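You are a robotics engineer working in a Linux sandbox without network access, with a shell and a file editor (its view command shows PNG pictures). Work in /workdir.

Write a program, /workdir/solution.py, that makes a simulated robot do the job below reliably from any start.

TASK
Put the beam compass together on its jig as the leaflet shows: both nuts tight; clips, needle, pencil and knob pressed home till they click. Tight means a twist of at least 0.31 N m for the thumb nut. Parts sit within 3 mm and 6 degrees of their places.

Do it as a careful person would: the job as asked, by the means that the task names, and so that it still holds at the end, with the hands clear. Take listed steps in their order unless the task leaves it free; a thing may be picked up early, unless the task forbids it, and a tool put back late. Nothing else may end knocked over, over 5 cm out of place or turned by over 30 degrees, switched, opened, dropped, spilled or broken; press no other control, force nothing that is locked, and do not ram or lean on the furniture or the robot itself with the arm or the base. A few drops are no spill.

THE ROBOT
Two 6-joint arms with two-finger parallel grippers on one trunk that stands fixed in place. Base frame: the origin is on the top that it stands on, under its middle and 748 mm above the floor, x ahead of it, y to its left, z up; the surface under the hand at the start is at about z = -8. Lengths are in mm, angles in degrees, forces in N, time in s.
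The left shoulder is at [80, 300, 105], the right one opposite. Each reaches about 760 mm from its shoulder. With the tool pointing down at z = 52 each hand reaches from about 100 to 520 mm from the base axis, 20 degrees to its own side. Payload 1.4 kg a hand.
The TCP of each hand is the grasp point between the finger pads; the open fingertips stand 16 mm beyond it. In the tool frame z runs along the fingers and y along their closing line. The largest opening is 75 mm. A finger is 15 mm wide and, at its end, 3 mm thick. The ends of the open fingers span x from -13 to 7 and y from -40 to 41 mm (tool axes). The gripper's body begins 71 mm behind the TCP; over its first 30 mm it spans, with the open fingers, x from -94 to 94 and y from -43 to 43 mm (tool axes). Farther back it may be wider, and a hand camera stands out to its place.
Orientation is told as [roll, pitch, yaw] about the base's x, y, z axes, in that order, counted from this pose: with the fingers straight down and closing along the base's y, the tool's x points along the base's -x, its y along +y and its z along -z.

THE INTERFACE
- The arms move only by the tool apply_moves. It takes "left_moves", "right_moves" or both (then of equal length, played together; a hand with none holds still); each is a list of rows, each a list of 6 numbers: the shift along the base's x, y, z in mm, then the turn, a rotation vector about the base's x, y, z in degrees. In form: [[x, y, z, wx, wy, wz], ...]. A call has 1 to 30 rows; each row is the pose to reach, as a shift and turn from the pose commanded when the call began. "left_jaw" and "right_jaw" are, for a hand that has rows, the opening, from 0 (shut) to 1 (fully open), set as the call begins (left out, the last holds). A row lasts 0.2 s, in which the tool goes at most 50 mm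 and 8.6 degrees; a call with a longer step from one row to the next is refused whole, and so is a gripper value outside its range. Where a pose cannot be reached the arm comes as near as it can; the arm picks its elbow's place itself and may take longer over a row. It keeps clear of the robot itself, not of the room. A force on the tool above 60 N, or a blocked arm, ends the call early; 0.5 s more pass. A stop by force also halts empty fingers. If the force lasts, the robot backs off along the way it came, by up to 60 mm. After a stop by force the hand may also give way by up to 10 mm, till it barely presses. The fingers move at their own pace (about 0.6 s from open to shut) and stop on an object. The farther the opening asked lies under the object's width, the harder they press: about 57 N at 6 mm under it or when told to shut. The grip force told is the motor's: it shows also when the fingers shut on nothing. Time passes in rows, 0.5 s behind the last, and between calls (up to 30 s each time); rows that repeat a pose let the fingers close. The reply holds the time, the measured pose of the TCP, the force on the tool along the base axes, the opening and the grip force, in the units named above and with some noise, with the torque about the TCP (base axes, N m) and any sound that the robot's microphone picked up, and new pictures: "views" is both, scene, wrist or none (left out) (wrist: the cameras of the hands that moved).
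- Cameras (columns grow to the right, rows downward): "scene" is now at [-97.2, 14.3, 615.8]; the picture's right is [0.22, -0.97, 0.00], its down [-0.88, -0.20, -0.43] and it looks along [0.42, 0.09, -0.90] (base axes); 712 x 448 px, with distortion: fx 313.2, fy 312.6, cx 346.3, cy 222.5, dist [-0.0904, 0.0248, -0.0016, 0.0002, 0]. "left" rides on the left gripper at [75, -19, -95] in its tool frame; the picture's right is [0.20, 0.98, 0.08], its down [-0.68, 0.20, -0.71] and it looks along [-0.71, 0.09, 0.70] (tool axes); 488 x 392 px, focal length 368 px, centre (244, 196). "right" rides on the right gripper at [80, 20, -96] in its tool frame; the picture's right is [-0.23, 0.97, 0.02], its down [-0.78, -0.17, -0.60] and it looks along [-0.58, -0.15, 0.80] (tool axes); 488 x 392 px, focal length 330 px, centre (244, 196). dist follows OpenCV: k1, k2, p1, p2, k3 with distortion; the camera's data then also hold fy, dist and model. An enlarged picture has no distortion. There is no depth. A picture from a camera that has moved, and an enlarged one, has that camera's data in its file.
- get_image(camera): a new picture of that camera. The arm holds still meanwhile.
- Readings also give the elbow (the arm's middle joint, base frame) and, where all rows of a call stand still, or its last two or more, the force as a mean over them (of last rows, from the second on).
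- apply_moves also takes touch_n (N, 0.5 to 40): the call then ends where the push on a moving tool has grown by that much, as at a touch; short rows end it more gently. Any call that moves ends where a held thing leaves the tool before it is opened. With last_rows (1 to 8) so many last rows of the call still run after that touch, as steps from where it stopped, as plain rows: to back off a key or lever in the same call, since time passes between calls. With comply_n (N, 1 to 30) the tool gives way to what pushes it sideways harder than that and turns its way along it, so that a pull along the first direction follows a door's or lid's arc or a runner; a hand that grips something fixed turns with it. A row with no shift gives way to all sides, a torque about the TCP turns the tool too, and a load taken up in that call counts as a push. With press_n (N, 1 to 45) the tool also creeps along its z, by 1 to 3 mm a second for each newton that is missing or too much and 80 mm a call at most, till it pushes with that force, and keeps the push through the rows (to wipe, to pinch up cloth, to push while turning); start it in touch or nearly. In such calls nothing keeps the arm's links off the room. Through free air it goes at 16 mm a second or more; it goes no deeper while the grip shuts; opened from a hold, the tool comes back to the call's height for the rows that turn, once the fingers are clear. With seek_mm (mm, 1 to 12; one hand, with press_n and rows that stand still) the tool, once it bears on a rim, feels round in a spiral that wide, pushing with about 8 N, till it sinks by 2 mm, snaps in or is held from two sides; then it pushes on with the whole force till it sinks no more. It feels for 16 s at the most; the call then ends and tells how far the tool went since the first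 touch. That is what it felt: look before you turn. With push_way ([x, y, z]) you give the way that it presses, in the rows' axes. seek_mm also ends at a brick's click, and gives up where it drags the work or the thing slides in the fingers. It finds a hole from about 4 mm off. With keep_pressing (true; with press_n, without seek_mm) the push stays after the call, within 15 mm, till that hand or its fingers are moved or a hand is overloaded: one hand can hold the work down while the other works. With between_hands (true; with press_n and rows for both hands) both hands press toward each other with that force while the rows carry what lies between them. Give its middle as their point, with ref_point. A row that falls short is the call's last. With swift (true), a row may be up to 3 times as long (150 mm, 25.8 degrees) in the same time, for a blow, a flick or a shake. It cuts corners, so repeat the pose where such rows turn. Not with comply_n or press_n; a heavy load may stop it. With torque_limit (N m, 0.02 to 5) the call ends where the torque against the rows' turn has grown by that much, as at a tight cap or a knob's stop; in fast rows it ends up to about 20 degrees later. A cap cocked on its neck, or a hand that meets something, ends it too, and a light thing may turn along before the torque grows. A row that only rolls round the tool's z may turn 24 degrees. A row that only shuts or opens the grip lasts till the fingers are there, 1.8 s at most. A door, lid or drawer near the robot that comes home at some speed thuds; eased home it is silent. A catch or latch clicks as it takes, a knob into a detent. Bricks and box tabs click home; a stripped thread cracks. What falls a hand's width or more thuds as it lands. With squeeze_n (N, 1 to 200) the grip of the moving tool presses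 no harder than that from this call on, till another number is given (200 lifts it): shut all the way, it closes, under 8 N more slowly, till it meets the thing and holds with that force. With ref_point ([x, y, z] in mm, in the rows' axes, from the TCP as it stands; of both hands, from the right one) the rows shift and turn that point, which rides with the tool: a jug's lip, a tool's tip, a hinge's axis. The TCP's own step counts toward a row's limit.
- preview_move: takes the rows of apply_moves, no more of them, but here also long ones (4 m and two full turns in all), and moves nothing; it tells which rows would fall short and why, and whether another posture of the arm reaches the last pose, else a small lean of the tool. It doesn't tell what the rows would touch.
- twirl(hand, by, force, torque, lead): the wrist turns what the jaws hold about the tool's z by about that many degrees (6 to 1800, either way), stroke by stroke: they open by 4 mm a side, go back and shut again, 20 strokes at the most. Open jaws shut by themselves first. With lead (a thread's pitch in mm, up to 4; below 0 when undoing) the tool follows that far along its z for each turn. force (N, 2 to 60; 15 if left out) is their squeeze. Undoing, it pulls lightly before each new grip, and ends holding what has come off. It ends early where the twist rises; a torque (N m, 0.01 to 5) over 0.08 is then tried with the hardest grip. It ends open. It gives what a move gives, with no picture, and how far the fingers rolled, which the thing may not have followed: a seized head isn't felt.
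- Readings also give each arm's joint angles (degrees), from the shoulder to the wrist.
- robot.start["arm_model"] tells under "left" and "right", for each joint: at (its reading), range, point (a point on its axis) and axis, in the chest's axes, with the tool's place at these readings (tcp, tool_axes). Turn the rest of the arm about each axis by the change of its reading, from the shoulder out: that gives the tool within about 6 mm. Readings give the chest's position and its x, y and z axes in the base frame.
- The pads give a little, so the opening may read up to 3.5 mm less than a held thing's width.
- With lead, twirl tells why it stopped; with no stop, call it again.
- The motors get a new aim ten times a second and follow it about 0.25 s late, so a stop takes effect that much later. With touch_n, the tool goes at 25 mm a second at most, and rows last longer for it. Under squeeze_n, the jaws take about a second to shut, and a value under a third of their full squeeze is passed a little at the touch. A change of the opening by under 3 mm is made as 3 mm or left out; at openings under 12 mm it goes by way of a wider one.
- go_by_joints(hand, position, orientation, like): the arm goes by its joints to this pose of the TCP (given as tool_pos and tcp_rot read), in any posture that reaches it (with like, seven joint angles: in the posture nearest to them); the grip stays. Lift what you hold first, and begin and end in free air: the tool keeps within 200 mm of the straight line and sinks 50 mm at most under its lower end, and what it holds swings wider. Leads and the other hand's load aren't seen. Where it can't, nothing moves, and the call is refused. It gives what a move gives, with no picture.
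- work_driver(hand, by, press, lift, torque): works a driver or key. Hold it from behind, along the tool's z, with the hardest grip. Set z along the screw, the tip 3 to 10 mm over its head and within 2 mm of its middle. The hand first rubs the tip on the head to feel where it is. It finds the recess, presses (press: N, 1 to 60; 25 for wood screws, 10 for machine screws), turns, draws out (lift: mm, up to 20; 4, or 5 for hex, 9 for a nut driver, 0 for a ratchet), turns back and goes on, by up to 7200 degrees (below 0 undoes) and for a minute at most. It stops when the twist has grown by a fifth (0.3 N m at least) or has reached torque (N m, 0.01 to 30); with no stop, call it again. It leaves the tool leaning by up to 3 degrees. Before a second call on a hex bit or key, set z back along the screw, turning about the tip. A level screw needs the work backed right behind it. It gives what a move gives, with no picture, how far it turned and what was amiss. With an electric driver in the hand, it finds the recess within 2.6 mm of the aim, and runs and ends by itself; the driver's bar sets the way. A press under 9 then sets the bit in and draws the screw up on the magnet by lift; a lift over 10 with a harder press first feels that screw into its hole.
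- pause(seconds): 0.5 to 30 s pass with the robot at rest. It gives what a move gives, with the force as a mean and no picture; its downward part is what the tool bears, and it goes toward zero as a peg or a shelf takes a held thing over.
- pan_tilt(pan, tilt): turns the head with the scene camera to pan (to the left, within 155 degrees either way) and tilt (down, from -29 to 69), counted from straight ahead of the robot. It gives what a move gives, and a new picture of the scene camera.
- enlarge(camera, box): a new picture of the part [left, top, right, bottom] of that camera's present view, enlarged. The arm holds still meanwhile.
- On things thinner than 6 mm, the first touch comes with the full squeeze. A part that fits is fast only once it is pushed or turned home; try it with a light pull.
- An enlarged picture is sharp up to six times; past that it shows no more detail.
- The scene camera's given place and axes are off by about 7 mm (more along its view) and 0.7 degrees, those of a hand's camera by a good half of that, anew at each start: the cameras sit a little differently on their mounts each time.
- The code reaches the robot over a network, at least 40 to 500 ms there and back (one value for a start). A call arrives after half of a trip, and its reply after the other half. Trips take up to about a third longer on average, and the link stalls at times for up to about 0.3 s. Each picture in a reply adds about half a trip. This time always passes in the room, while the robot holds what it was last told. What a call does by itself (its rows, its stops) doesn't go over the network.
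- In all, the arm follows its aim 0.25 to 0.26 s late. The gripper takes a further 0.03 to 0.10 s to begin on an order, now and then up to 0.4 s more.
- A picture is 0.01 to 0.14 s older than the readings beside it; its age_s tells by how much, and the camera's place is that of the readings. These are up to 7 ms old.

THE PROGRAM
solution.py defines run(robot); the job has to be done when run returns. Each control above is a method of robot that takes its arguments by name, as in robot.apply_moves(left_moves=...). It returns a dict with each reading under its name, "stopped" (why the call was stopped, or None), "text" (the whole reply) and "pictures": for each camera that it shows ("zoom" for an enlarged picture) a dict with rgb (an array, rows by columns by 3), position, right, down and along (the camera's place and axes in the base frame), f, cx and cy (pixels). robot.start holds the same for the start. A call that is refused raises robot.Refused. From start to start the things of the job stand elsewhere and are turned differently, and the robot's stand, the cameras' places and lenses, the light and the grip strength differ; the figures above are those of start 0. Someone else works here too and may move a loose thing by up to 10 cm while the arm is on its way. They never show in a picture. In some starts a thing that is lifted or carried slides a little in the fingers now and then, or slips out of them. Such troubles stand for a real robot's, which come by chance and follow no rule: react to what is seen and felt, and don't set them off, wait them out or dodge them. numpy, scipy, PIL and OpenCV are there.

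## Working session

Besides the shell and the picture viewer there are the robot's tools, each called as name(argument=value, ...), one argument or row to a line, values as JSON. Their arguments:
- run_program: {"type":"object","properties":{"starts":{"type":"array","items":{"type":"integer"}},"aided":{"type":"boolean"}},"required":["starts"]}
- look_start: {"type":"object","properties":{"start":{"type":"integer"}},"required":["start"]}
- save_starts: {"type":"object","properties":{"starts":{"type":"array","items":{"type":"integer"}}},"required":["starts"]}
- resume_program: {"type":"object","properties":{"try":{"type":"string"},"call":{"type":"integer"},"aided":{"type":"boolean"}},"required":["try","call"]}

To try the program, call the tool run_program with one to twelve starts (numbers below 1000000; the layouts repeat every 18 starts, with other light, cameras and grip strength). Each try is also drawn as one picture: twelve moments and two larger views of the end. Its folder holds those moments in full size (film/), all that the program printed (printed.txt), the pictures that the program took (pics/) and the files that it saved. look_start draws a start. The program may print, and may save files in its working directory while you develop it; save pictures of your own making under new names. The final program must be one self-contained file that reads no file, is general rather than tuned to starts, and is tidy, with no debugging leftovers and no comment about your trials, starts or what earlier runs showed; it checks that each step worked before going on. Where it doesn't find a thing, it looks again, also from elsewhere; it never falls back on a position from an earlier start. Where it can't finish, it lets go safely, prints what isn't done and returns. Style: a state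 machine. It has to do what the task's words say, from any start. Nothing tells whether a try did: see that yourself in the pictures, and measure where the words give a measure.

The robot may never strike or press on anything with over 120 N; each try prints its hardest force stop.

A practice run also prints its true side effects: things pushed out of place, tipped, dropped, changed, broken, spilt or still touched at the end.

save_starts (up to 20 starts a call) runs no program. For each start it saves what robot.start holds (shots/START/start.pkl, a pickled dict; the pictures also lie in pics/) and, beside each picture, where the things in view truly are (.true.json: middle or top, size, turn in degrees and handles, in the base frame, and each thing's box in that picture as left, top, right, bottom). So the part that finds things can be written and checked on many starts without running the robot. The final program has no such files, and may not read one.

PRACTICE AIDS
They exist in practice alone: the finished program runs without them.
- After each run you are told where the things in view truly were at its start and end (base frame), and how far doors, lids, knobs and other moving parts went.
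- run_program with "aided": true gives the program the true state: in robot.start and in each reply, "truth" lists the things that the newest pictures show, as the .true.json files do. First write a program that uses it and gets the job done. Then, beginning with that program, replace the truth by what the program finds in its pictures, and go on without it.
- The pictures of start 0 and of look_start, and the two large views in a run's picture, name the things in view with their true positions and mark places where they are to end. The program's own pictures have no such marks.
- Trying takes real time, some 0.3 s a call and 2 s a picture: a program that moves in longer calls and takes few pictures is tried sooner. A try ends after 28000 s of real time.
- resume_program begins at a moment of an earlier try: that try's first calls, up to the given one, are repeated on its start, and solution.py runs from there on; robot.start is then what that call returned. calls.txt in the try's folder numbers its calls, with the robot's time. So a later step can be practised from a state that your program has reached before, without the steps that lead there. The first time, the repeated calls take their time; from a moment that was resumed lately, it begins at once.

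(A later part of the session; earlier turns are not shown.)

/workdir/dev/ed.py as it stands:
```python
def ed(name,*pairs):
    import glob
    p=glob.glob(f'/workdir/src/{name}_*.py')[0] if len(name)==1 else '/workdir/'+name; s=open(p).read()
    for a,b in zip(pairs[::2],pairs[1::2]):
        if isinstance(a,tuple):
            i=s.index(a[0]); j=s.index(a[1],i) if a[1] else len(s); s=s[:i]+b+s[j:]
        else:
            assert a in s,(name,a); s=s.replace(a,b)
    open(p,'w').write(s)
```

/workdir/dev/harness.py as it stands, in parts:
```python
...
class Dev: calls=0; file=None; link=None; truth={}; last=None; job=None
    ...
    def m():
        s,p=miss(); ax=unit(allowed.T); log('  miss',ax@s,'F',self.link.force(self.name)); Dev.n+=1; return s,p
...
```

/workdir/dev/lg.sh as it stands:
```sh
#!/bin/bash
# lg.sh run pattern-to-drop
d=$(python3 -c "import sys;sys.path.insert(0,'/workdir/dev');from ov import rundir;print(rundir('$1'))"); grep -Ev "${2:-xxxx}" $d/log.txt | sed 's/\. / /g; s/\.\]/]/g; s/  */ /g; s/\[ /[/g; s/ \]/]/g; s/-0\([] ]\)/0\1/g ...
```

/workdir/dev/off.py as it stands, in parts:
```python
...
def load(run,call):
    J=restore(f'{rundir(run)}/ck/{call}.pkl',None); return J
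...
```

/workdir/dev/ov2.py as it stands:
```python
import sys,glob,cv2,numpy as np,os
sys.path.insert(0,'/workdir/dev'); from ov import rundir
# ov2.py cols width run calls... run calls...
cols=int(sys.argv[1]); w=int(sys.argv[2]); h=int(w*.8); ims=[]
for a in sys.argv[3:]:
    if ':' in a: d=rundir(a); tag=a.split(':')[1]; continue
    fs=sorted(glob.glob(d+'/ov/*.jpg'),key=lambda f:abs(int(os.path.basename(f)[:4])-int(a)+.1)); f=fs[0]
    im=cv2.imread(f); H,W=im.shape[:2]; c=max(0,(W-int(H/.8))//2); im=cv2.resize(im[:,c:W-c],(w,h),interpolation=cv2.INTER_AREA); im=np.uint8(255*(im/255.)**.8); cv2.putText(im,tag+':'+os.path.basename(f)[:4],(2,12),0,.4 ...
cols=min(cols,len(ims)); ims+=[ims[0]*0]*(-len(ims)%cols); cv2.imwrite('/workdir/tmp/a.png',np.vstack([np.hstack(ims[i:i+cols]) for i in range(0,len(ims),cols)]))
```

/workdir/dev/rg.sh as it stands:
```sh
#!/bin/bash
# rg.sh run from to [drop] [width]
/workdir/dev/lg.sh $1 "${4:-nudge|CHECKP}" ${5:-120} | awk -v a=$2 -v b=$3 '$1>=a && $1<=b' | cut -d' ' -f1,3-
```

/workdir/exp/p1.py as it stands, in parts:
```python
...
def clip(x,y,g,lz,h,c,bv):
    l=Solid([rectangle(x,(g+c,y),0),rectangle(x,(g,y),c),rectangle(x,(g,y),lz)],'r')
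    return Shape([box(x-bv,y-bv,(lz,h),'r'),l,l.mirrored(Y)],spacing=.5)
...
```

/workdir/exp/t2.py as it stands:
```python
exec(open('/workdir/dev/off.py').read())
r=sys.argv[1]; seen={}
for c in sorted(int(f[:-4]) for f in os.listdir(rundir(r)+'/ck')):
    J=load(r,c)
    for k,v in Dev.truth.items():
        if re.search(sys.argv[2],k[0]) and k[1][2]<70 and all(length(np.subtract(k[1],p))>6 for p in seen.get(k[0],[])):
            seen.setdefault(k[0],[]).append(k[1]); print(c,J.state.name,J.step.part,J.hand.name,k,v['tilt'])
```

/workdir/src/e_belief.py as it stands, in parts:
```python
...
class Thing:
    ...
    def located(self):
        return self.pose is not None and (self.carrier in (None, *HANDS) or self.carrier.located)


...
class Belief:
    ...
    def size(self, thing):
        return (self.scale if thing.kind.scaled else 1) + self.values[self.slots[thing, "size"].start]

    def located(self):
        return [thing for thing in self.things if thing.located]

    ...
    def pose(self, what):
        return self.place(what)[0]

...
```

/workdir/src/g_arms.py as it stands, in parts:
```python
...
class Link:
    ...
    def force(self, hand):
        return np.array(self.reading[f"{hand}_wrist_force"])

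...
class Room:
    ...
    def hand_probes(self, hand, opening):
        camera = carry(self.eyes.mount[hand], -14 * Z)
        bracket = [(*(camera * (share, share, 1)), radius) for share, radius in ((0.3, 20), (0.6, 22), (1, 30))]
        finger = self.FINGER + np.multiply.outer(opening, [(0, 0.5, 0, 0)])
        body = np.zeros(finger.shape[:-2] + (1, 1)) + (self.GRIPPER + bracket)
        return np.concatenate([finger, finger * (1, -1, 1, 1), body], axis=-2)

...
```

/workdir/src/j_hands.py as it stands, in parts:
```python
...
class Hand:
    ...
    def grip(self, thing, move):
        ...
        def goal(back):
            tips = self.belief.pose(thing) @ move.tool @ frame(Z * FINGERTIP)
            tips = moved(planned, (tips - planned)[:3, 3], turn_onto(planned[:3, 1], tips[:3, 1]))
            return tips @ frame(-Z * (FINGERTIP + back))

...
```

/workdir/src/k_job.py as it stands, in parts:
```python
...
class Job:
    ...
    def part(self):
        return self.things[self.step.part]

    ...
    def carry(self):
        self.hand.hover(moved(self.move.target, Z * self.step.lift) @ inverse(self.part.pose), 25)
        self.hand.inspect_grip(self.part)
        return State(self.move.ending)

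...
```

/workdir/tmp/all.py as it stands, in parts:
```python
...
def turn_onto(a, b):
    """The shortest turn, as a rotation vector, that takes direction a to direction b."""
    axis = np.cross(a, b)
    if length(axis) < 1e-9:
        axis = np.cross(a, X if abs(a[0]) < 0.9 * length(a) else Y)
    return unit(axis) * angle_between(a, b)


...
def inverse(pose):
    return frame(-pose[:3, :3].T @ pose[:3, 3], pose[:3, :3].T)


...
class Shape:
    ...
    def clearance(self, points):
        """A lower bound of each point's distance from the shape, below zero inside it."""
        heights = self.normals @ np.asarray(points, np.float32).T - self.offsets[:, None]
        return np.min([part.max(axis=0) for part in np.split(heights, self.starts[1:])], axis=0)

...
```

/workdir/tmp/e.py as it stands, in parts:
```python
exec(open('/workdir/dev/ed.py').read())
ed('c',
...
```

View /workdir/tmp/a.png

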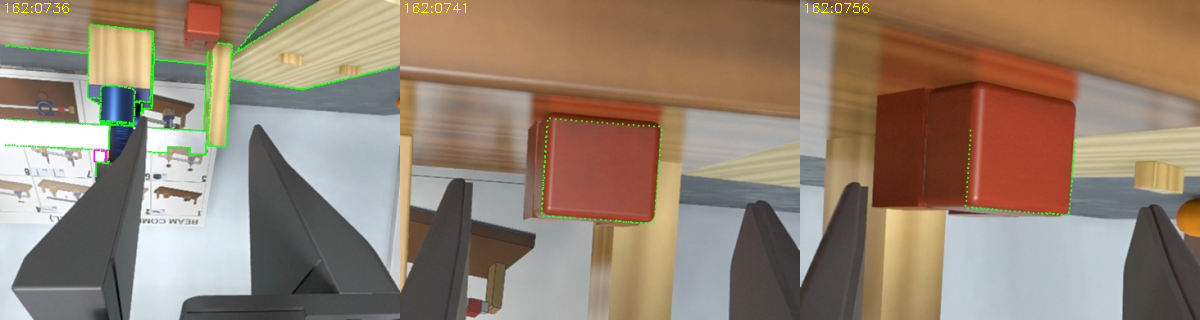

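```bash
cd /workdir && cat src/f_eyes.py
```

```text
# --------------------------------------------------------------------------- looking

CELL = 200
CELLS = [np.array([x, y, 0.0]) for x in (200, 400, 600) for y in range(-500, 701, CELL)]
BEYOND_DOUBT, SURE, FOUND, SEEN, GONE = 0.76, 0.66, 0.58, 0.5, 0.4


def camera_pose(data):
    left, _, right = np.linalg.svd(np.c_[data["right"], data["down"], data["along"]])
    return frame(data["position"], left @ right)


def white_of(rgb):
    """The camera's colour cast, from the greyish pixels of a picture."""
    pixels, white = np.float32(rgb[::4, ::4]), np.ones(3, np.float32)
    for limit in (0.1, 0.05, 0.04):
        _, saturation, brightness = hue_saturation_brightness(pixels / white)
        grey = pixels[(saturation < limit) & (brightness > 65) & (brightness < 235)]
        if len(grey) > 200:
            white = np.median(grey / grey.mean(axis=1, keepdims=True), axis=0)
    return white


def cells_near(point):
    return sorted(CELLS, key=lambda cell: length((cell - point)[:2]))


def distinct(guesses, kind, angle, most):
    """The best of (score, pose) that lie apart or differ by more than an angle."""
    kept = []
    for score, pose in sorted(guesses, key=lambda each: -each[0]):
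        if all(length(carry(pose - other, kind.shape.middle)) > 20
               or length(step_between(nearest_twin(kind, pose, other, 1), other)[3:]) > angle for _, other in kept):
            kept.append((score, pose))
        if len(kept) == most:
            break
    return kept


def best_span(values):
    """The run of values with the greatest sum."""
    sums = np.r_[0, np.cumsum(values)]
    end = max(np.argmax(sums - np.minimum.accumulate(sums)), 1)
    return slice(np.argmin(sums[:end]), end)


class Eyes:
    """Takes pictures, finds things in them and tells the belief."""

    def __init__(self, link, belief):
        self.link, self.belief = link, belief
        self.lens = dict(link.reading["pictures"])
        self.white = {camera: white_of(data["rgb"]) for camera, data in self.lens.items()}
        self.mount = {hand: inverse(link.tool(hand)) @ camera_pose(self.lens[hand]) for hand in HANDS}
        self.mount["scene"] = camera_pose(self.lens["scene"])

    def turn_head(self, point):
        offset = point - self.mount["scene"][:3, 3]
        pan, tilt = np.degrees([math.atan2(offset[1], offset[0]), math.atan2(-offset[2], length(offset[:2]))])
        self.lens["scene"] = self.link.call("pan_tilt", pan=float(pan), tilt=float(min(tilt, 66)))["pictures"]["scene"]
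        self.mount["scene"] = camera_pose(self.lens["scene"])

    def balance(self, camera):
        self.white[camera] = white_of(self.link.call("get_image", camera=camera)["pictures"][camera]["rgb"])

    def pixels(self, camera, points):
        """Where points lie in a camera's plain picture, and its pixels per mm there."""
        lens = self.lens[camera]
        seen = carry(inverse(self.belief.camera(camera, self.mount[camera])[0]), np.atleast_2d(points))
        depth = np.maximum(seen[:, 2:], 30)
        flat = seen[:, :2] / depth
        (k1, k2), square = lens.get("dist", (0, 0))[:2], np.minimum(np.sum(flat ** 2, axis=1, keepdims=True), 2)
        return flat * (1 + k1 * square + k2 * square ** 2) * lens["f"] + (lens["cx"], lens["cy"]), lens["f"] / depth

    def snap(self, camera, points, border):
        """An enlarged picture of the points, with a border of so many mm."""
        size = np.array(self.lens[camera]["rgb"].shape[1::-1])
        pixels, per_mm = self.pixels(camera, points)
        if camera == "scene" and np.any(np.abs(pixels - size / 2) + border * per_mm > size / 2):
            self.turn_head(np.atleast_2d(points).mean(axis=0))
            pixels, per_mm = self.pixels(camera, points)
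        low, high = np.clip([(pixels - border * per_mm).min(axis=0), (pixels + border * per_mm).max(axis=0)], 0, size)
        half = size / 2 * np.clip(((high - low) / size).max(), 1 / 6, 1)
        middle = np.clip((low + high) / 2, half, size - half)
        reply = self.link.call("enlarge", camera=camera, box=[round(v) for v in np.r_[middle - half, middle + half]])
        return Picture(camera, reply["pictures"]["zoom"], self.white[camera], self.mount[camera])

    def viewer(self, picture):
        return self.belief.camera(picture.camera, picture.mount)

    def body(self, hand):
        """(shape, pose) of the pieces of an arm, the fingers first."""
        tool, frames = self.belief.pose(hand), self.belief.frames(hand, self.belief.links[hand])
        pieces = [(shape, tool @ frame(Y * side * self.link.opening(hand) / 2)) for side, shape in FINGERS.items()]
        pieces += [(shape, frames[link]) for link, shape in ARM_BODY.items()]
        return pieces + [(CAMERA_BODY, tool @ self.mount[hand])]

    def screens(self, picture, thing, pose):
        """What may stand between the camera and a thing that has this pose before it."""
        eye, size = inverse(self.viewer(picture)[0]), self.belief.size(thing)
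        bodies = [(other.kind.fittings or other.kind.shape, self.belief.pose(other), self.belief.size(other), 0.5)
                  for other in self.belief.located() if other is not thing]
        for hand in HANDS:
            own = hand == picture.camera
            bodies += [(shape, place, 1, (0.7 if own else 1.5) if k < 2 else 5)
                       for k, (shape, place) in enumerate(self.body(hand)[:2 if own else None])]
        target, screens = carry(pose, thing.kind.shape.middle) * size, []
        for shape, place, scale, grown in bodies:
            seen = eye @ place
            middle = carry(seen, shape.middle * scale)
            nearest = target * np.clip(middle @ target / (target @ target), 0, 1)
            if length(middle - nearest) < shape.radius * scale + thing.kind.shape.radius * size + 15:
                screens.append((shape, np.diag([1 / scale] * 3 + [1]) @ inverse(seen) @ np.diag([size] * 3 + [1]), grown))
        return screens

    def corners(self, thing):
        return carry(self.belief.pose(thing), thing.kind.shape.corners * self.belief.size(thing))

    def sight(self, picture, thing, slack=(0.1, 0.05)):
        expected, slopes = self.belief.relative(self.viewer(picture), thing)
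        doubt = self.belief.doubt(slopes) + turned_spread(expected[:3, :3], self.belief.freedom(thing, *slack))
        return track(picture, thing.kind.shape, expected, doubt, self.screens(picture, thing, expected))

    def observe(self, picture, thing, least=SEEN):
        """Looks for a thing near where it is believed to be. True if seen, False if missing, None if out of sight."""
        sighting, radius = self.sight(picture, thing), thing.kind.shape.radius
        if sighting is None or sighting.share * radius < 2.5:
            return None
        if sighting.score < SURE:
            slack = 3, min(6, 200 / radius)
            shifted = self.sight(picture, thing, slack)
            if shifted and shifted.score > max(sighting.score, SEEN) + 0.08 and shifted.share > min(0.35, 10 / radius):
                self.belief.stir(thing, *slack)
                if thing.kind is JIG and picture.camera in HANDS:
                    self.belief.doubt_errors(picture.camera, 0.15)
                sighting = shifted
        if sighting.score < least:
            return False if sighting.share > 0.3 else None
        self.absorb(picture, thing, sighting)
        return True

    def absorb(self, picture, what, sighting):
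        self.belief.absorb(lambda: self.belief.relative(self.viewer(picture), what),
                           sighting.pose, sighting.information, sighting.pull)

    def look(self, camera, things, points=None, border=15, least=SEEN):
        """Takes one picture of the points, or else of the things, and observes each thing."""
        points = np.vstack([self.corners(thing) for thing in things]) if points is None else points
        picture = self.snap(camera, points, border)
        return [self.observe(picture, thing, least) for thing in things]

    def misses(self, camera, thing):
        """Whether a thing is missing even at a second look that allows for more doubt."""
        if self.look(camera, [thing]) != [False]:
            return False
        self.belief.loosen(thing, spread(3, min(8, 280 / thing.kind.shape.radius)))
        return self.look(camera, [thing], least=GONE) == [False]

    def look_at_fingers(self, hand):
        """Learns how a hand's camera sits on it, from the fingers in its picture."""
        opening = self.link.opening(hand)
        shape = Shape(finger_solids(opening, 1) + finger_solids(opening, -1), spacing=1)
        tips = [(0, side * opening / 2, z) for side in (-1, 1) for z in (-20, FINGERTIP)]
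        picture = self.snap(hand, carry(self.belief.pose(hand), tips), 14)
        expected, slopes = self.belief.relative(self.viewer(picture), hand)
        sighting = track(picture, shape, expected, self.belief.doubt(slopes) + spread(0.1, 0.05), [])
        if sighting is None or sighting.edges < SEEN:
            return False
        self.absorb(picture, hand, sighting)
        return True


class Finder:
    """Searches pictures for things whose place is not known."""

    def __init__(self, eyes, jig):
        self.eyes, self.belief, self.jig, self.tiles = eyes, eyes.belief, jig, {}

    def claimed(self, picture, thing):
        """The areas of a picture that show the thing's look-alikes."""
        eye, areas = inverse(self.eyes.viewer(picture)[0]), []
        for other in self.belief.located():
            alike = thing.kind.grips and set(other.kind.shape.paints) & set(thing.kind.shape.paints)
            if other is not thing and (alike or other.kind in (LEAFLET, JIG) or other.carrier):
                pose, size = eye @ self.belief.pose(other), self.belief.size(other) + 0.08 * (other.kind is LEAFLET)
                solids = [carry(pose, solid.corners * size) for solid in other.kind.shape.solids[other.kind is JIG:]]
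                areas += [picture.project(corners) for corners in solids if corners[:, 2].min() > 30]
        return areas

    def grounded(self, picture, thing, pose):
        """The pose, slid along the line of sight onto the jig's base if it is seen against that."""
        if not (thing.kind.grips and self.jig.located):
            return pose
        base, to_jig = JIG.shape.solids[0], inverse(self.belief.pose(self.jig))
        corners = carry(to_jig @ pose, thing.kind.shape.corners * self.belief.scale) / self.belief.scale
        sight = pose[:3, 3] - self.eyes.viewer(picture)[0][:3, 3]
        shift = sight / sight[2] * (base.corners[:, 2].max() - corners[:, 2].min())
        off_middle = corners.mean(axis=0) + to_jig[:3, :3] @ shift - base.middle
        return moved(pose, shift * self.belief.scale) if np.all(np.abs(off_middle[:2]) < base.half[:2]) else pose

    def guesses(self, picture, thing, spot, rests, reach, heading=None):
        """(score, pose in the base frame) of clearly different ways in which a thing may lie near a spot."""
        kind, eye, claimed = thing.kind, self.eyes.viewer(picture)[0], self.claimed(picture, thing)
        unsure = kind.scaled and self.belief.covariance[0, 0] > 0.02 ** 2
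        doubt, found = turned_spread(eye[:3, :3].T, spread((1, 1, 0.01), 0.001)), []
        pixels = reach * picture.focal / max(carry(inverse(eye), spot)[2], 100)
        for size in (0.95, 1, 1.05) if unsure else (self.belief.size(thing),):
            poses = [kind.resting(turn, yaw, spot, size) for turn, span in rests
                     for yaw in np.arange(0, span, np.clip(400 / kind.shape.radius, 3, 15))]
            poses = [inverse(eye) @ pose for pose in poses if heading is None or abs(pose[:3, 0] @ heading) > 0.99]
            poses = [frame(pose[:3, 3] / size, pose[:3, :3]) for pose in poses]
            found += [(score, eye @ frame(pose[:3, 3] * size, pose[:3, :3]))
                      for score, pose in search(picture, kind.crown or kind.shape, poses, doubt, pixels, (), claimed)]
        return distinct(found, kind, 25, 7)

    def suppose(self, thing, pose):
        """Begins with a rough pose. A board lies on the same table as the jig, and the beam on one of its faces."""
        base = self.jig if self.jig.located and thing is not self.jig else None
        pose, doubt = inverse(self.belief.pose(base)) @ pose, spread((8, 8, 6), min(8, 280 / thing.kind.shape.radius))
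        if thing.kind is BEAM:
            roll = math.degrees(math.atan2(pose[2, 1], pose[2, 2]))
            pose = pose @ frame(8 * Z, X * (90 * round(roll / 90) - roll)) @ frame(-8 * Z)
            doubt = turned_spread(pose[:3, :3], spread(8, (0.4, 2, 2)))
        elif not thing.kind.grips:
            pose[2, 3] *= base is None
            doubt = spread((8, 8, 0.3 if base else 6), (0.05, 0.05, 3))
        self.belief.put(thing, pose, doubt, base)
        self.belief.hand_over(thing, None)

    def test(self, picture, thing, pose):
        """The score and the fitted pose of a guess."""
        self.suppose(thing, pose)
        sighting, thing.pose = self.eyes.sight(picture, thing), None
        if sighting is None or sighting.share < 0.25:
            return 0, pose
        score = sighting.score - 0.3 * max(0.6 - sighting.share, 0) - 0.5 * max(0.35 - sighting.ends, 0)
        if not thing.kind.grips:
            return score, pose
        eye = self.eyes.viewer(picture)[0]
        pose = eye @ frame(sighting.pose[:3, 3] * self.belief.size(thing), sighting.pose[:3, :3])
        corners = carry(inverse(self.belief.pose(self.jig)) @ pose, thing.kind.shape.corners * self.belief.scale)
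        height, sight = corners[:, 2].min(), (pose - eye)[:3, 3]
        afloat = max(height - (24 if thing.kind.shape.radius > 50 else 14), 0)
        on_jig = JIG.shape.clearance(corners * (1, 1, 0) + 15 * Z).min() < 5
        return score - 0.03 * afloat * (not on_jig), moved(pose, sight / sight[2] * max(-height - 2, 0))

    def examine(self, camera, thing, pose):
        """Takes a close look at a guess, trying all ways of lying there. Gives the best score, pose and picture."""
        kind, corners = thing.kind, carry(pose, thing.kind.shape.corners * self.belief.size(thing))
        picture = self.eyes.snap(camera, corners, 30)
        spot = np.r_[carry(pose, kind.shape.middle)[:2], corners[:, 2].min()]
        others = self.guesses(picture, thing, spot, kind.leanings(), 20, pose[:3, 0] if kind.shape.radius > 100 else None)
        tests = [self.test(picture, thing, start) for start in [pose] + [start for _, start in others]]
        order = np.argsort([-score - 0.04 * (k == 0) for k, (score, _) in enumerate(tests)])
        return *self.test(picture, thing, tests[order[0]][1]), picture

    def accept(self, thing, score, pose, picture):
        thing.pose = None
        if score > FOUND:
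            self.suppose(thing, pose)
            self.eyes.observe(picture, thing)
        return score > FOUND

    def confirm(self, camera, thing, pose):
        """Sees a thing again near a pose, a small one on whatever face, or else forgets its place."""
        if thing.located and thing.kind.shape.radius > 50 and self.eyes.look(camera, [thing], border=30) == [True]:
            return True
        self.belief.lose(thing)
        return self.accept(thing, *self.examine(camera, thing, pose))

    def settle(self, thing):
        """Tells the belief that a thing rests on the board, jig or table that it all but touches."""
        belief, gaps = self.belief, {}
        for support in (each for each in belief.located() if each is self.jig or each.kind.fittings):
            corners = carry(inverse(belief.pose(support)), self.eyes.corners(thing)) / belief.scale
            top = support.kind.shape.solids[0]
            over = np.all(np.abs(corners - top.middle)[:, :2] < top.half[:2], axis=1)
            floors = np.where(over, top.corners[:, 2].max(), 0 if support is self.jig else -np.inf)
            gaps[support] = (corners[:, 2] - floors).min()
        support, kind = min(gaps, key=gaps.get), thing.kind
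        if -9 < gaps[support] < 4.5:
            pose = belief.relative(belief.place(support), thing)[0]
            ups = [(pose @ twin)[:3, :3] @ rotation(turn)[2] for twin in twins_of(kind, 1) for turn, _ in kind.rests]
            tilt = turn_onto(max(ups, key=lambda up: up[2]), Z)
            level = kind.flat and kind.stubby and length(tilt) < 11
            belief.absorb(lambda: belief.relative(belief.place(support), thing),
                          moved(pose, -Z * gaps[support], tilt * level), spread(2 * Z, 3 * level * (X + Y)))

    def trace_board(self, board):
        """Finds a plain board, whose size is not fixed, as the rectangle that holds the most of its colour."""
        picture = self.eyes.snap("scene", board.hint, 220)
        eye, scale, best = inverse(self.eyes.viewer(picture)[0]), self.belief.scale, 1000
        wood = np.float32(likeness(hue_saturation_brightness(picture.blurred(1)), "pine", False)) - 0.55
        for thing in self.belief.located():
            area = cv2.convexHull(np.int32(picture.project(carry(eye, self.eyes.corners(thing)))))
            cv2.fillConvexPoly(wood, area, -0.05 if thing.kind.grips else -0.3)
        ticks = np.arange(-220, 221, 2)
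        for yaw in range(90):
            pose = frame(board.hint, Z * yaw)
            grids = [np.stack(np.broadcast_arrays(ticks[:, None], ticks, z), axis=-1) for z in (0, 8)]
            flat = np.minimum(*(cv2.remap(wood, np.float32(picture.project(carry(eye @ pose, grid))), None,
                                          cv2.INTER_LINEAR, borderValue=-1) for grid in grids))
            ys = best_span(cv2.blur(flat, (1, 60)).max(axis=0))
            for _ in range(2):
                xs = best_span(flat[:, ys].sum(axis=1))
                ys = best_span(flat[xs].sum(axis=0))
            if flat[xs, ys].sum() > best:
                best, (across, along) = flat[xs, ys].sum(), np.array(flat[xs, ys].shape) / scale
                board.kind = head_board_kind(min(across, along), max(across, along))
                self.suppose(board, pose @ frame((ticks[xs].mean(), ticks[ys].mean(), 0), Z * 90 * (across > along)))
        if board.located:
            self.eyes.observe(picture, board)

    def tile(self, camera, cell, radius):
        key = camera, *cell[:2], radius
        if key not in self.tiles:
            self.tiles[key] = self.eyes.snap(camera, cell, radius)
        return self.tiles[key]

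    def candidates(self, camera, thing, cells):
        """The likeliest poses of a thing in some cells of the table."""
        kind, found = thing.kind, []
        floor = (self.belief.pose(self.jig)[2, 3] if self.jig.located else -5) + 6 * bool(kind.grips)
        for cell, rest in itertools.product(cells, kind.rests):
            picture = self.tile(camera, cell + Z * floor, 170 if kind.shape.radius < 100 else 280)
            found += [(score, self.grounded(picture, thing, pose))
                      for score, pose in self.guesses(picture, thing, cell + Z * floor, [rest], 0.7 * CELL)]
        return [pose for _, pose in distinct(found, kind, 10 if kind.shape.radius > 100 else 180, 5)]

    def find(self, camera, thing, cells, likely=(), refuted=()):
        """Tries the likely poses, then searches cells of the table, the first few first, doubting refuted spots."""
        def examined(poses):
            for score, pose, picture in (self.examine(camera, thing, pose) for pose in poses):
                doubts = sum(length((carry(pose, thing.kind.shape.middle) - spot)[:2]) < 20 for spot in refuted)
                yield score - 0.12 * doubts, pose, picture

        results = [(0, None, None), *((score + 0.1, *rest) for score, *rest in examined(likely))]
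        for some in filter(None, (cells[:4], cells[4:9], cells[9:])):
            if max(result[0] for result in results) > SURE:
                break
            for result in examined(self.candidates(camera, thing, some)):
                results.append(result)
                if result[0] > BEYOND_DOUBT:
                    break
        return self.accept(thing, *max(results, key=lambda result: result[0]))
```

```bash
cd /workdir && python3 - <<'E'
exec(open('/workdir/dev/ed.py').read())
ed('j','''(tips - planned)[:3, 3], turn_onto(planned[:3, 1], tips[:3, 1]))''','''(tips - planned)[:3, 3], np.clip(turn_onto(planned[:3, 1], tips[:3, 1]), -5, 5))''')
E
for r in 177 179 172 169; do echo "== $r"; dev/lg.sh 047:$r 'nudge|see |miss|exam| wind| dip|push|tipped|CHECKPOINT|FINAL' 110 | grep -B3 "TROUBLE" | grep -v "^--" | cut -d' ' -f1,3-; done
```

```text
== 177
332 VERIFY pad 2 [-0.9 0.4 0.6 0.2 0 -0.8]
341 PLAN nut 1 left insert cost 6.9 open 54 lean 8/8 cpu 1.3
343 PLAN nut 1 left insert cost 3.3 open 54 lean 15/15 cpu 0.4
350 TROUBLE take the nut 1 is not where it should be
630 PLAN clip 1 right set_down cost 28.2 open 44 lean 1/0 cpu 7.7
636 aim 1 0.3
638 aim 1 0.8
639 TROUBLE take the right hand has caught more than the clip 1
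658 PLAN clip 1 right set_down cost 29.9 open 37 lean 30/30 cpu 8.3
664 aim 1 0.3
670 aim 2 9.5
670 TROUBLE take the right hand does not get into place
698 PLAN clip 1 right set_down cost 28.8 open 32 lean 26/53 cpu 7.0
704 aim 1 0.8
706 aim 1 0.6
707 TROUBLE take the right hand has caught more than the clip 1
== 179
338 aim 6 0.7
340 INSERT pad 2 [-0.9 -0.9 4.6 -0.3 2.2 0.5]
344 PLACE pad 2 [1 -1.4 1.3 -0.1 -0.1 0.1]
346 TROUBLE verify the pad 2 does not sit well
521 aim 4 0.8
523 INSERT nut 2 [-0.1 0 8.5 -0.5 0.4 0]
542 aim 8 4.7
542 TROUBLE screw the left hand does not get into place
709 PLAN clip 1 left insert cost 15.2 open 36 lean 37/53 cpu 4.7
715 aim 1 0.9
723 aim 4 5.3
723 TROUBLE take the left hand does not get into place
842 PLAN clip 2 right set_down cost 25.7 open 31 lean 22/53 cpu 8.3
848 aim 1 0.3
850 aim 1 0.7
851 TROUBLE take the right hand has caught more than the clip 2
914 PLAN clip 2 right set_down cost 23.6 open 36 lean 38/38 cpu 3.7
920 aim 1 0.7
928 aim 4 6.1
928 TROUBLE take the right hand does not get into place
== 172
667 PLAN clip 1 right set_down cost 39.2 open 42 lean 8/7 cpu 6.7
674 aim 1 0.5
680 aim 3 0.5
681 TROUBLE take the right hand has caught more than the clip 1
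700 PLAN clip 1 right set_down cost 38.1 open 39 lean 0/0 cpu 3.6
706 aim 1 0.5
708 aim 1 10.1
708 TROUBLE take the right hand does not get into place
766 PLAN clip 1 right set_down cost 40.5 open 42 lean 15/15 cpu 6.7
772 aim 1 0.9
776 aim 2 0.7
777 TROUBLE take the right hand has caught more than the clip 1
796 PLAN clip 1 right set_down cost 37.9 open 39 lean 0/0 cpu 3.7
802 aim 1 0.2
804 aim 1 10.1
804 TROUBLE take the right hand does not get into place
== 169
466 INSERT pad 2 [-0.3 -0.3 9.2 -2.5 0 -0.2]
470 PLACE pad 2 [0.9 0 0.8 -0.1 0 -0.3]
472 VERIFY pad 2 [0.9 0 0.7 0.1 0.1 -0.2]
486 TROUBLE approach the nut 1 is not where it was
803 PLAN clip 1 right set_down cost 28.2 open 42 lean 0/0 cpu 5.3
809 aim 1 1.0
811 aim 1 0.5
812 TROUBLE take the right hand has caught more than the clip 1
1303 CALL apply_moves {'swift': False} heard: snap
1309 PLAN pencil right insert cost 15.7 open 31 lean 45/0 cpu 0.9
1311 VERIFY pencil [0 0 -0.1 -0.1 0 0]
1325 TROUBLE approach the knob is not where it was
```

```bash
cd /workdir && python3 dev/ov2.py 4 320 047:177 630 638 670 706 && cp tmp/a.png tmp/a1.png && python3 dev/ov2.py 4 320 047:179 723 850 928 542 && cp tmp/a.png tmp/a2.png && python3 dev/ov2.py 4 320 047:172 680 708 776 804 && cp tmp/a.png tmp/a3.png && python3 dev/ov2.py 4 320 047:169 803 809 811 && python3 -c "
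import cv2,numpy as np
ims=[cv2.imread(f'/workdir/tmp/{n}.png') for n in('a1','a2','a3','a')]
w=max(i.shape[1] for i in ims); cv2.imwrite('/workdir/tmp/b.png',np.vstack([np.pad(i,((0,0),(0,w-i.shape[1]),(0,0))) for i in ims]))"; grep -n "def clip_shape" -A8 src/c_parts.py | cut -c1-170;  python3 exp/t2.py 047:177 'clip' | head -12; python3 exp/t2.py 047:172 'clip' | head -14
```

```text
57:def clip_shape():
58-    leg = Solid([rectangle(7, (4.46, 8), 0), rectangle(7, (3.26, 8), 1.2), rectangle(7, (3.26, 8), 10.1)], "red")
59-    return Shape([box(6.6, 7.8, (10.1, 19.8), "red"), *with_mirror(Y, leg)], spacing=0.7)
60-
61-
62-def sleeve(paint):
63-    return turned([(6, 52.6), (6, 95.6), (5, 96.6)], paint)
64-
65-
4 CHOOSE_STEP needle head left ('end clip', (261.0, -282.0, 16.0)) 90
4 CHOOSE_STEP needle head left ('end clip', (362.0, -283.0, 16.0)) 90
738 CARRY clip 1 right ('end clip', (257.0, -278.0, 35.0)) 90
740 SET_DOWN clip 1 right ('end clip', (407.0, -103.0, 52.0)) 89
747 CHOOSE_STEP clip 1 right ('end clip', (410.0, -109.0, 14.0)) 88
747 CHOOSE_STEP clip 1 right ('end clip', (408.0, -110.0, 8.0)) 88
780 CARRY clip 1 right ('end clip', (409.0, -109.0, 23.0)) 90
783 SET_DOWN clip 1 right ('end clip', (173.0, 18.0, 54.0)) 15
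792 CHOOSE_STEP clip 1 right ('end clip', (175.0, 16.0, 11.0)) 16
819 CARRY clip 1 left ('end clip', (176.0, 15.0, 28.0)) 0
916 CARRY clip 2 right ('end clip', (361.0, -283.0, 34.0)) 90
926 CHOOSE_STEP clip 2 right ('end clip', (258.0, 13.0, 35.0)) 90
4 CHOOSE_STEP needle head left ('end clip', (277.0, -245.0, 5.0)) 90
4 CHOOSE_STEP needle head left ('end clip', (230.0, -199.0, -3.0)) 90
755 CHOOSE_STEP clip 1 right ('end clip', (311.0, -240.0, 5.0)) 90
755 CHOOSE_STEP clip 1 right ('end clip', (336.0, -237.0, 5.0)) 90
845 CARRY clip 1 right ('end clip', (339.0, -237.0, 29.0)) 79
848 SET_DOWN clip 1 right ('end clip', (183.0, 58.0, 40.0)) 88
855 CHOOSE_STEP clip 1 right ('end clip', (187.0, 56.0, 3.0)) 90
855 CHOOSE_STEP clip 1 right ('end clip', (187.0, 54.0, -3.0)) 90
896 CARRY clip 1 left ('end clip', (187.0, 57.0, 15.0)) 89
1031 CARRY clip 2 right ('end clip', (232.0, -206.0, 16.0)) 90
```

View /workdir/tmp/b.png

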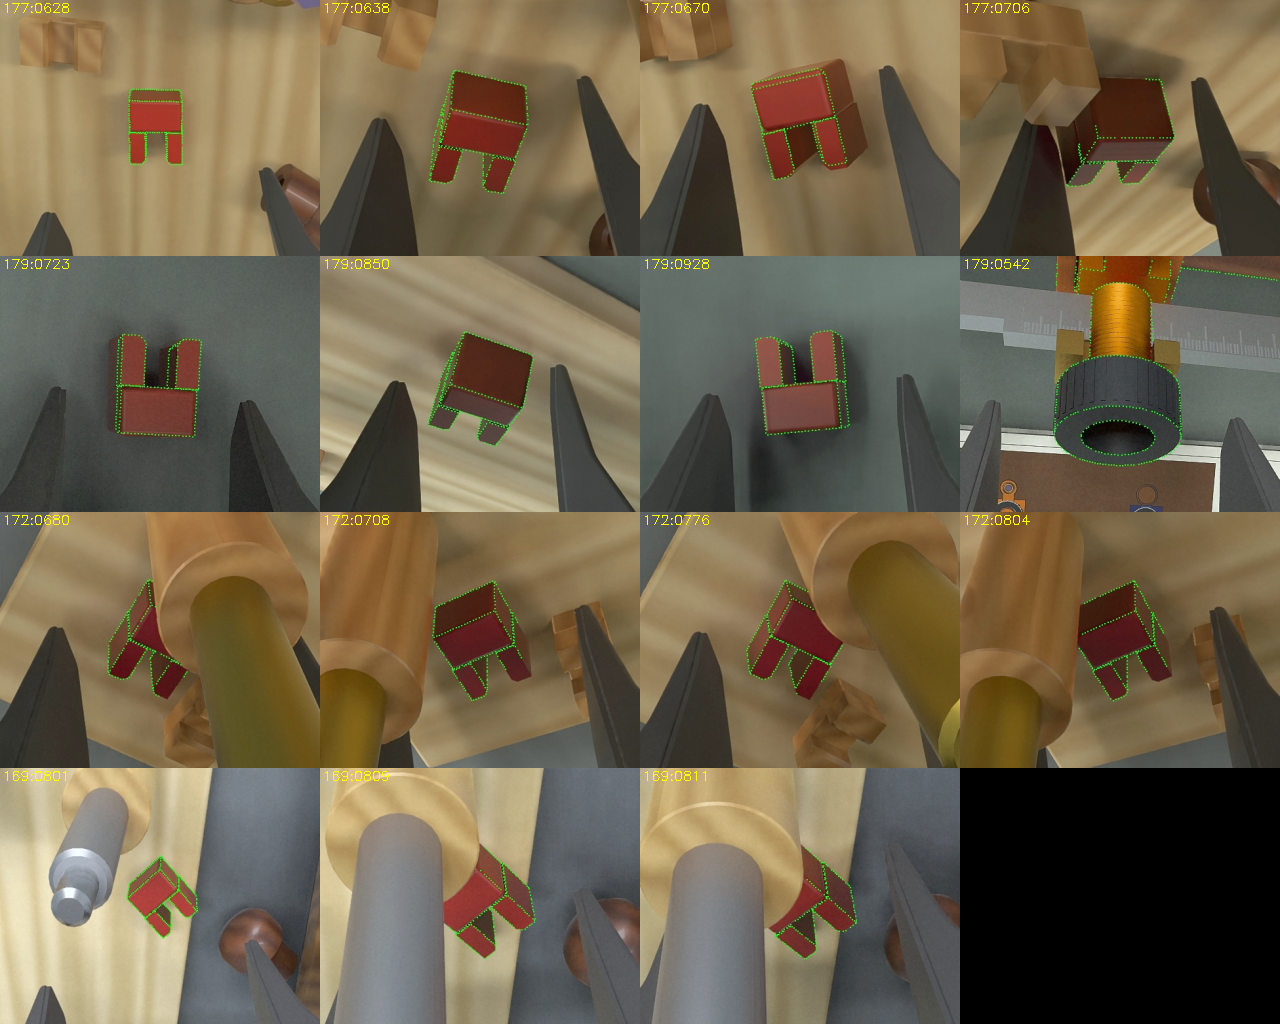

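```bash
cd /workdir && cat > exp/u2.py <<'E'
exec(open('/workdir/dev/off.py').read())
for a in sys.argv[1:]:
    r,c=a.split('@'); J=load(r,int(c)); h=J.hand; arm=h.arm; m=J.move
    rel=inverse(arm.pose)@J.belief.pose(J.part); pts=carry(rel,J.part.kind.shape.corners*J.belief.scale)
    names=[t.name for t in J.belief.located() if t is not J.part]
    g={}
    for t in J.belief.located():
        if t is not J.part:
            for k,s in enumerate((t.kind.shape,t.kind.fittings)):
                if s:
                    pr=J.room.hand_probes(h.name,arm.opening); d=s.clearance(carry(inverse(J.belief.pose(t))@arm.pose,pr[:,:3])/J.belief.size(t))*J.belief.size(t)-pr[:,3]
                    if d.min()<5: g[t.name+'*'*k]=(round(float(d.min()),1),pr[d.argmin(),:3].round())
    print(a,'open',arm.opening,'width',round(m.width,1),'planned',round(m.opening),'span',np.ptp(pts[:,1]).round(1),'F',J.link.force(h.name),g)
E
python3 exp/u2.py 047:177@639 047:177@707 047:179@851 047:172@681 047:172@777 047:169@812 047:172@708 047:172@804 047:177@670 047:179@723 047:179@928 | sed 's/array//g; s/  */ /g'; dev/rg.sh 047:179 715 723 'nudge|CHECKP' 130; dev/rg.sh 047:172 706 708 'nudge|CHECKP' 130;  dev/rg.sh 047:177 664 670 'nudge|CHECKP' 130; dev/rg.sh 047:179 524 542 'nudge|CHECKP|see' 130
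```

```text
047:177@639 open 23.8 width 16.8 planned 44 span 24.9 F [ 0.3 -0.4 0.6] {'beam board': (4.7, ([-5., 14., 16.]))}
047:177@707 open 25.2 width 16.8 planned 32 span 26.8 F [ 1.1 -0.1 1.3] {'beam board': (2.4, ([ 5., -15., 16.])), 'pencil': (2.6, ([-27., 28., -88.]))}
047:179@851 open 19.9 width 15.5 planned 31 span 24.7 F [-0.6 2.6 3. ] {'jig': (0.9, ([ -1., 28., -88.]))}
047:172@681 open 22.1 width 14.9 planned 42 span 24.2 F [ 0.8 -0.4 0.3] {'beam board*': (2.9, ([-16., -11., 4.])), 'pencil': (-4.8, ([ 26., 5., -103.]))}
047:172@777 open 22.1 width 14.9 planned 42 span 25.0 F [-0.6 -1.6 0.1] {'beam board*': (0.5, ([-16., -11., 4.])), 'pencil': (-0.8, ([ 53., 10., -103.]))}
047:169@812 open 21.2 width 15.0 planned 42 span 22.3 F [ 1.1 -0.1 -0.3] {'beam board': (3.4, ([ 5., 13., 16.])), 'needle': (2.0, ([ 27., 5., -107.]))}
047:172@708 open 38.9 width 14.9 planned 39 span 19.0 F [-2.2 -1.5 12. ] {'beam board': (4.0, ([ 6., -21., -26.])), 'beam board*': (-2.3, ([-5., 22., 16.])), 'pencil': (-1.9, ([ 26., 5., -103.]))}
047:172@804 open 38.9 width 14.9 planned 39 span 19.0 F [ 0.3 -0.5 9.4] {'beam board': (3.3, ([ 6., -21., -26.])), 'beam board*': (-0.6, ([-7., 19., 13.])), 'pencil': (-2.1, ([ 26., 5., -103.]))}
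047:177@670 open 36.8 width 16.8 planned 37 span 19.6 F [-1.7 -0.4 2.6] {'beam board': (1.0, ([-5., 21., 16.])), 'knob': (2.6, ([-21., 28., -17.]))}
047:179@723 open 34.6 width 15.5 planned 36 span 15.7 F [-2.1 -3.5 2. ] {}
047:179@928 open 35.7 width 15.5 planned 36 span 15.7 F [-0.6 -1.3 5.9] {}
715 see left clip 1 True [0.63 e0.65 b0.65 c0.99 sh1.00 su5] [0.78 e0.79 b0.79 c1.00 sh1.00 su4] d 2.0mm 2.1deg
715 miss [-0.56 -0.55 1.52 -1.36 0.05 -0.92] F [0.6 -0.6 0.9]
715 aim 1 0.9
717 see left clip 1 True [0.62 e0.65 b0.65 c0.99 sh1.00 su11] [0.59 e0.61 b0.62 c0.93 sh1.00 su1] d 1.4mm 1.1deg
717 miss [1.3 0.89 4 -0.78 0.33 -0.8] F [-1.6 -1.4 0.2]
719 see left clip 1 True [0.55 e0.59 b0.59 c0.95 sh1.00 su8] [0.60 e0.61 b0.62 c0.96 sh1.00 su1] d 1.6mm 0.2deg
719 miss [1.21 0.62 3.87 0.07 -0.14 -0.39] F [-2.1 -3.7 2.6]
721 see left clip 1 True [0.57 e0.59 b0.59 c0.99 sh1.00 su6] [0.60 e0.61 b0.62 c0.95 sh1.00 su0] d 0.6mm 0.5deg
721 miss [1.21 0.86 4.45 -0.23 -0.07 -0.73] F [-3.6 -5.3 1.2]
723 see left clip 1 True [0.55 e0.55 b0.56 c0.99 sh1.00 su1] [0.66 e0.67 b0.67 c0.99 sh1.00 su1] d 1.2mm 0.6deg
723 miss [0.49 0.88 5.33 0.5 0.16 0.01] F [-2.1 -3.5 2]
723 aim 4 5.3
723 TROUBLE take the left hand does not get into place
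706 see right clip 1 True [0.79 e0.80 b0.81 c0.96 sh0.81 su1] d 0.5mm 0.2deg
706 miss [-0.42 -0.74 0.95 0.3 -0.05 -0.24] F [-0.3 -0.2 1.8]
706 aim 1 0.5
708 see right clip 1 True [0.73 e0.78 b0.81 c0.87 sh0.85 su1] d 0.4mm 0.2deg
708 miss [-0.44 -1.9 10.05 0.59 0 0.21] F [-2.2 -1.5 12]
708 aim 1 10.1
708 TROUBLE take the right hand does not get into place
664 see right clip 1 True [0.52 e0.59 b0.62 c0.73 sh1.00 su2] [0.60 e0.69 b0.69 c0.96 sh1.00 su26] d 0.7mm 0.1deg
664 miss [-0.51 0.83 0.33 -0.16 0.16 0.11] F [-3.2 -1.7 -0.5]
664 aim 1 0.3
666 see right clip 1 False [0.41 e0.49 b0.56 c0.61 sh1.00 su1] [0.51 e0.64 b0.64 c0.95 sh1.00 su36] d 0.0mm 0.0deg
667 see right clip 1 True [0.67 e0.68 b0.68 c0.98 sh1.00 su2] d 1.7mm 11.6deg
667 miss [0.43 -2.06 2.42 9.07 0.48 6.58] F [-0.5 -0.8 0.2]
669 see right clip 1 False [0.25 e0.31 b0.32 c0.78 sh1.00 su1] [0.36 e0.41 b0.42 c0.82 sh1.00 su3] d 0.0mm 0.0deg
670 see right clip 1 True [0.58 e0.63 b0.63 c0.99 sh1.00 su13] [0.59 e0.64 b0.64 c0.99 sh1.00 su12] d 9.9mm 11.2deg
670 miss [-7.01 -6.06 9.5 10.39 0.83 5.91] F [-1.7 -0.4 2.6]
670 aim 2 9.5
670 TROUBLE take the right hand does not get into place
524 wind 8.5 38 False
528 miss [3.55 -1.14 0.5 0.25 0.13 0.34] F [-0.2 2.2 -1.1]
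530 miss [1.29 -0.66 0.99 0.07 -0.54 0.41] F [-0.7 2.6 -1.1]
532 miss [2.37 0.74 3.66 -0.47 -0.49 0.6] F [-3.8 8.4 -5.2]
534 miss [-1.84 -1.87 -1.35 0.5 -1.17 0.3] F [-0.8 2.8 -1.6]
536 miss [-0.7 2.01 -4.73 -0.06 -0.78 0.52] F [0.8 -2.4 0.1]
538 miss [-5.16 -1.89 -9.02 1.04 -1.54 0.01] F [0.9 -3.6 0.7]
540 miss [-2.68 -1.97 -3.36 0.68 -1.26 0.12] F [3.1 -6.8 2.9]
542 miss [3.32 0.63 5.65 -0.57 -0.39 0.68] F [-0.4 1.1 -0.9]
542 aim 8 4.7
542 TROUBLE screw the left hand does not get into place
```

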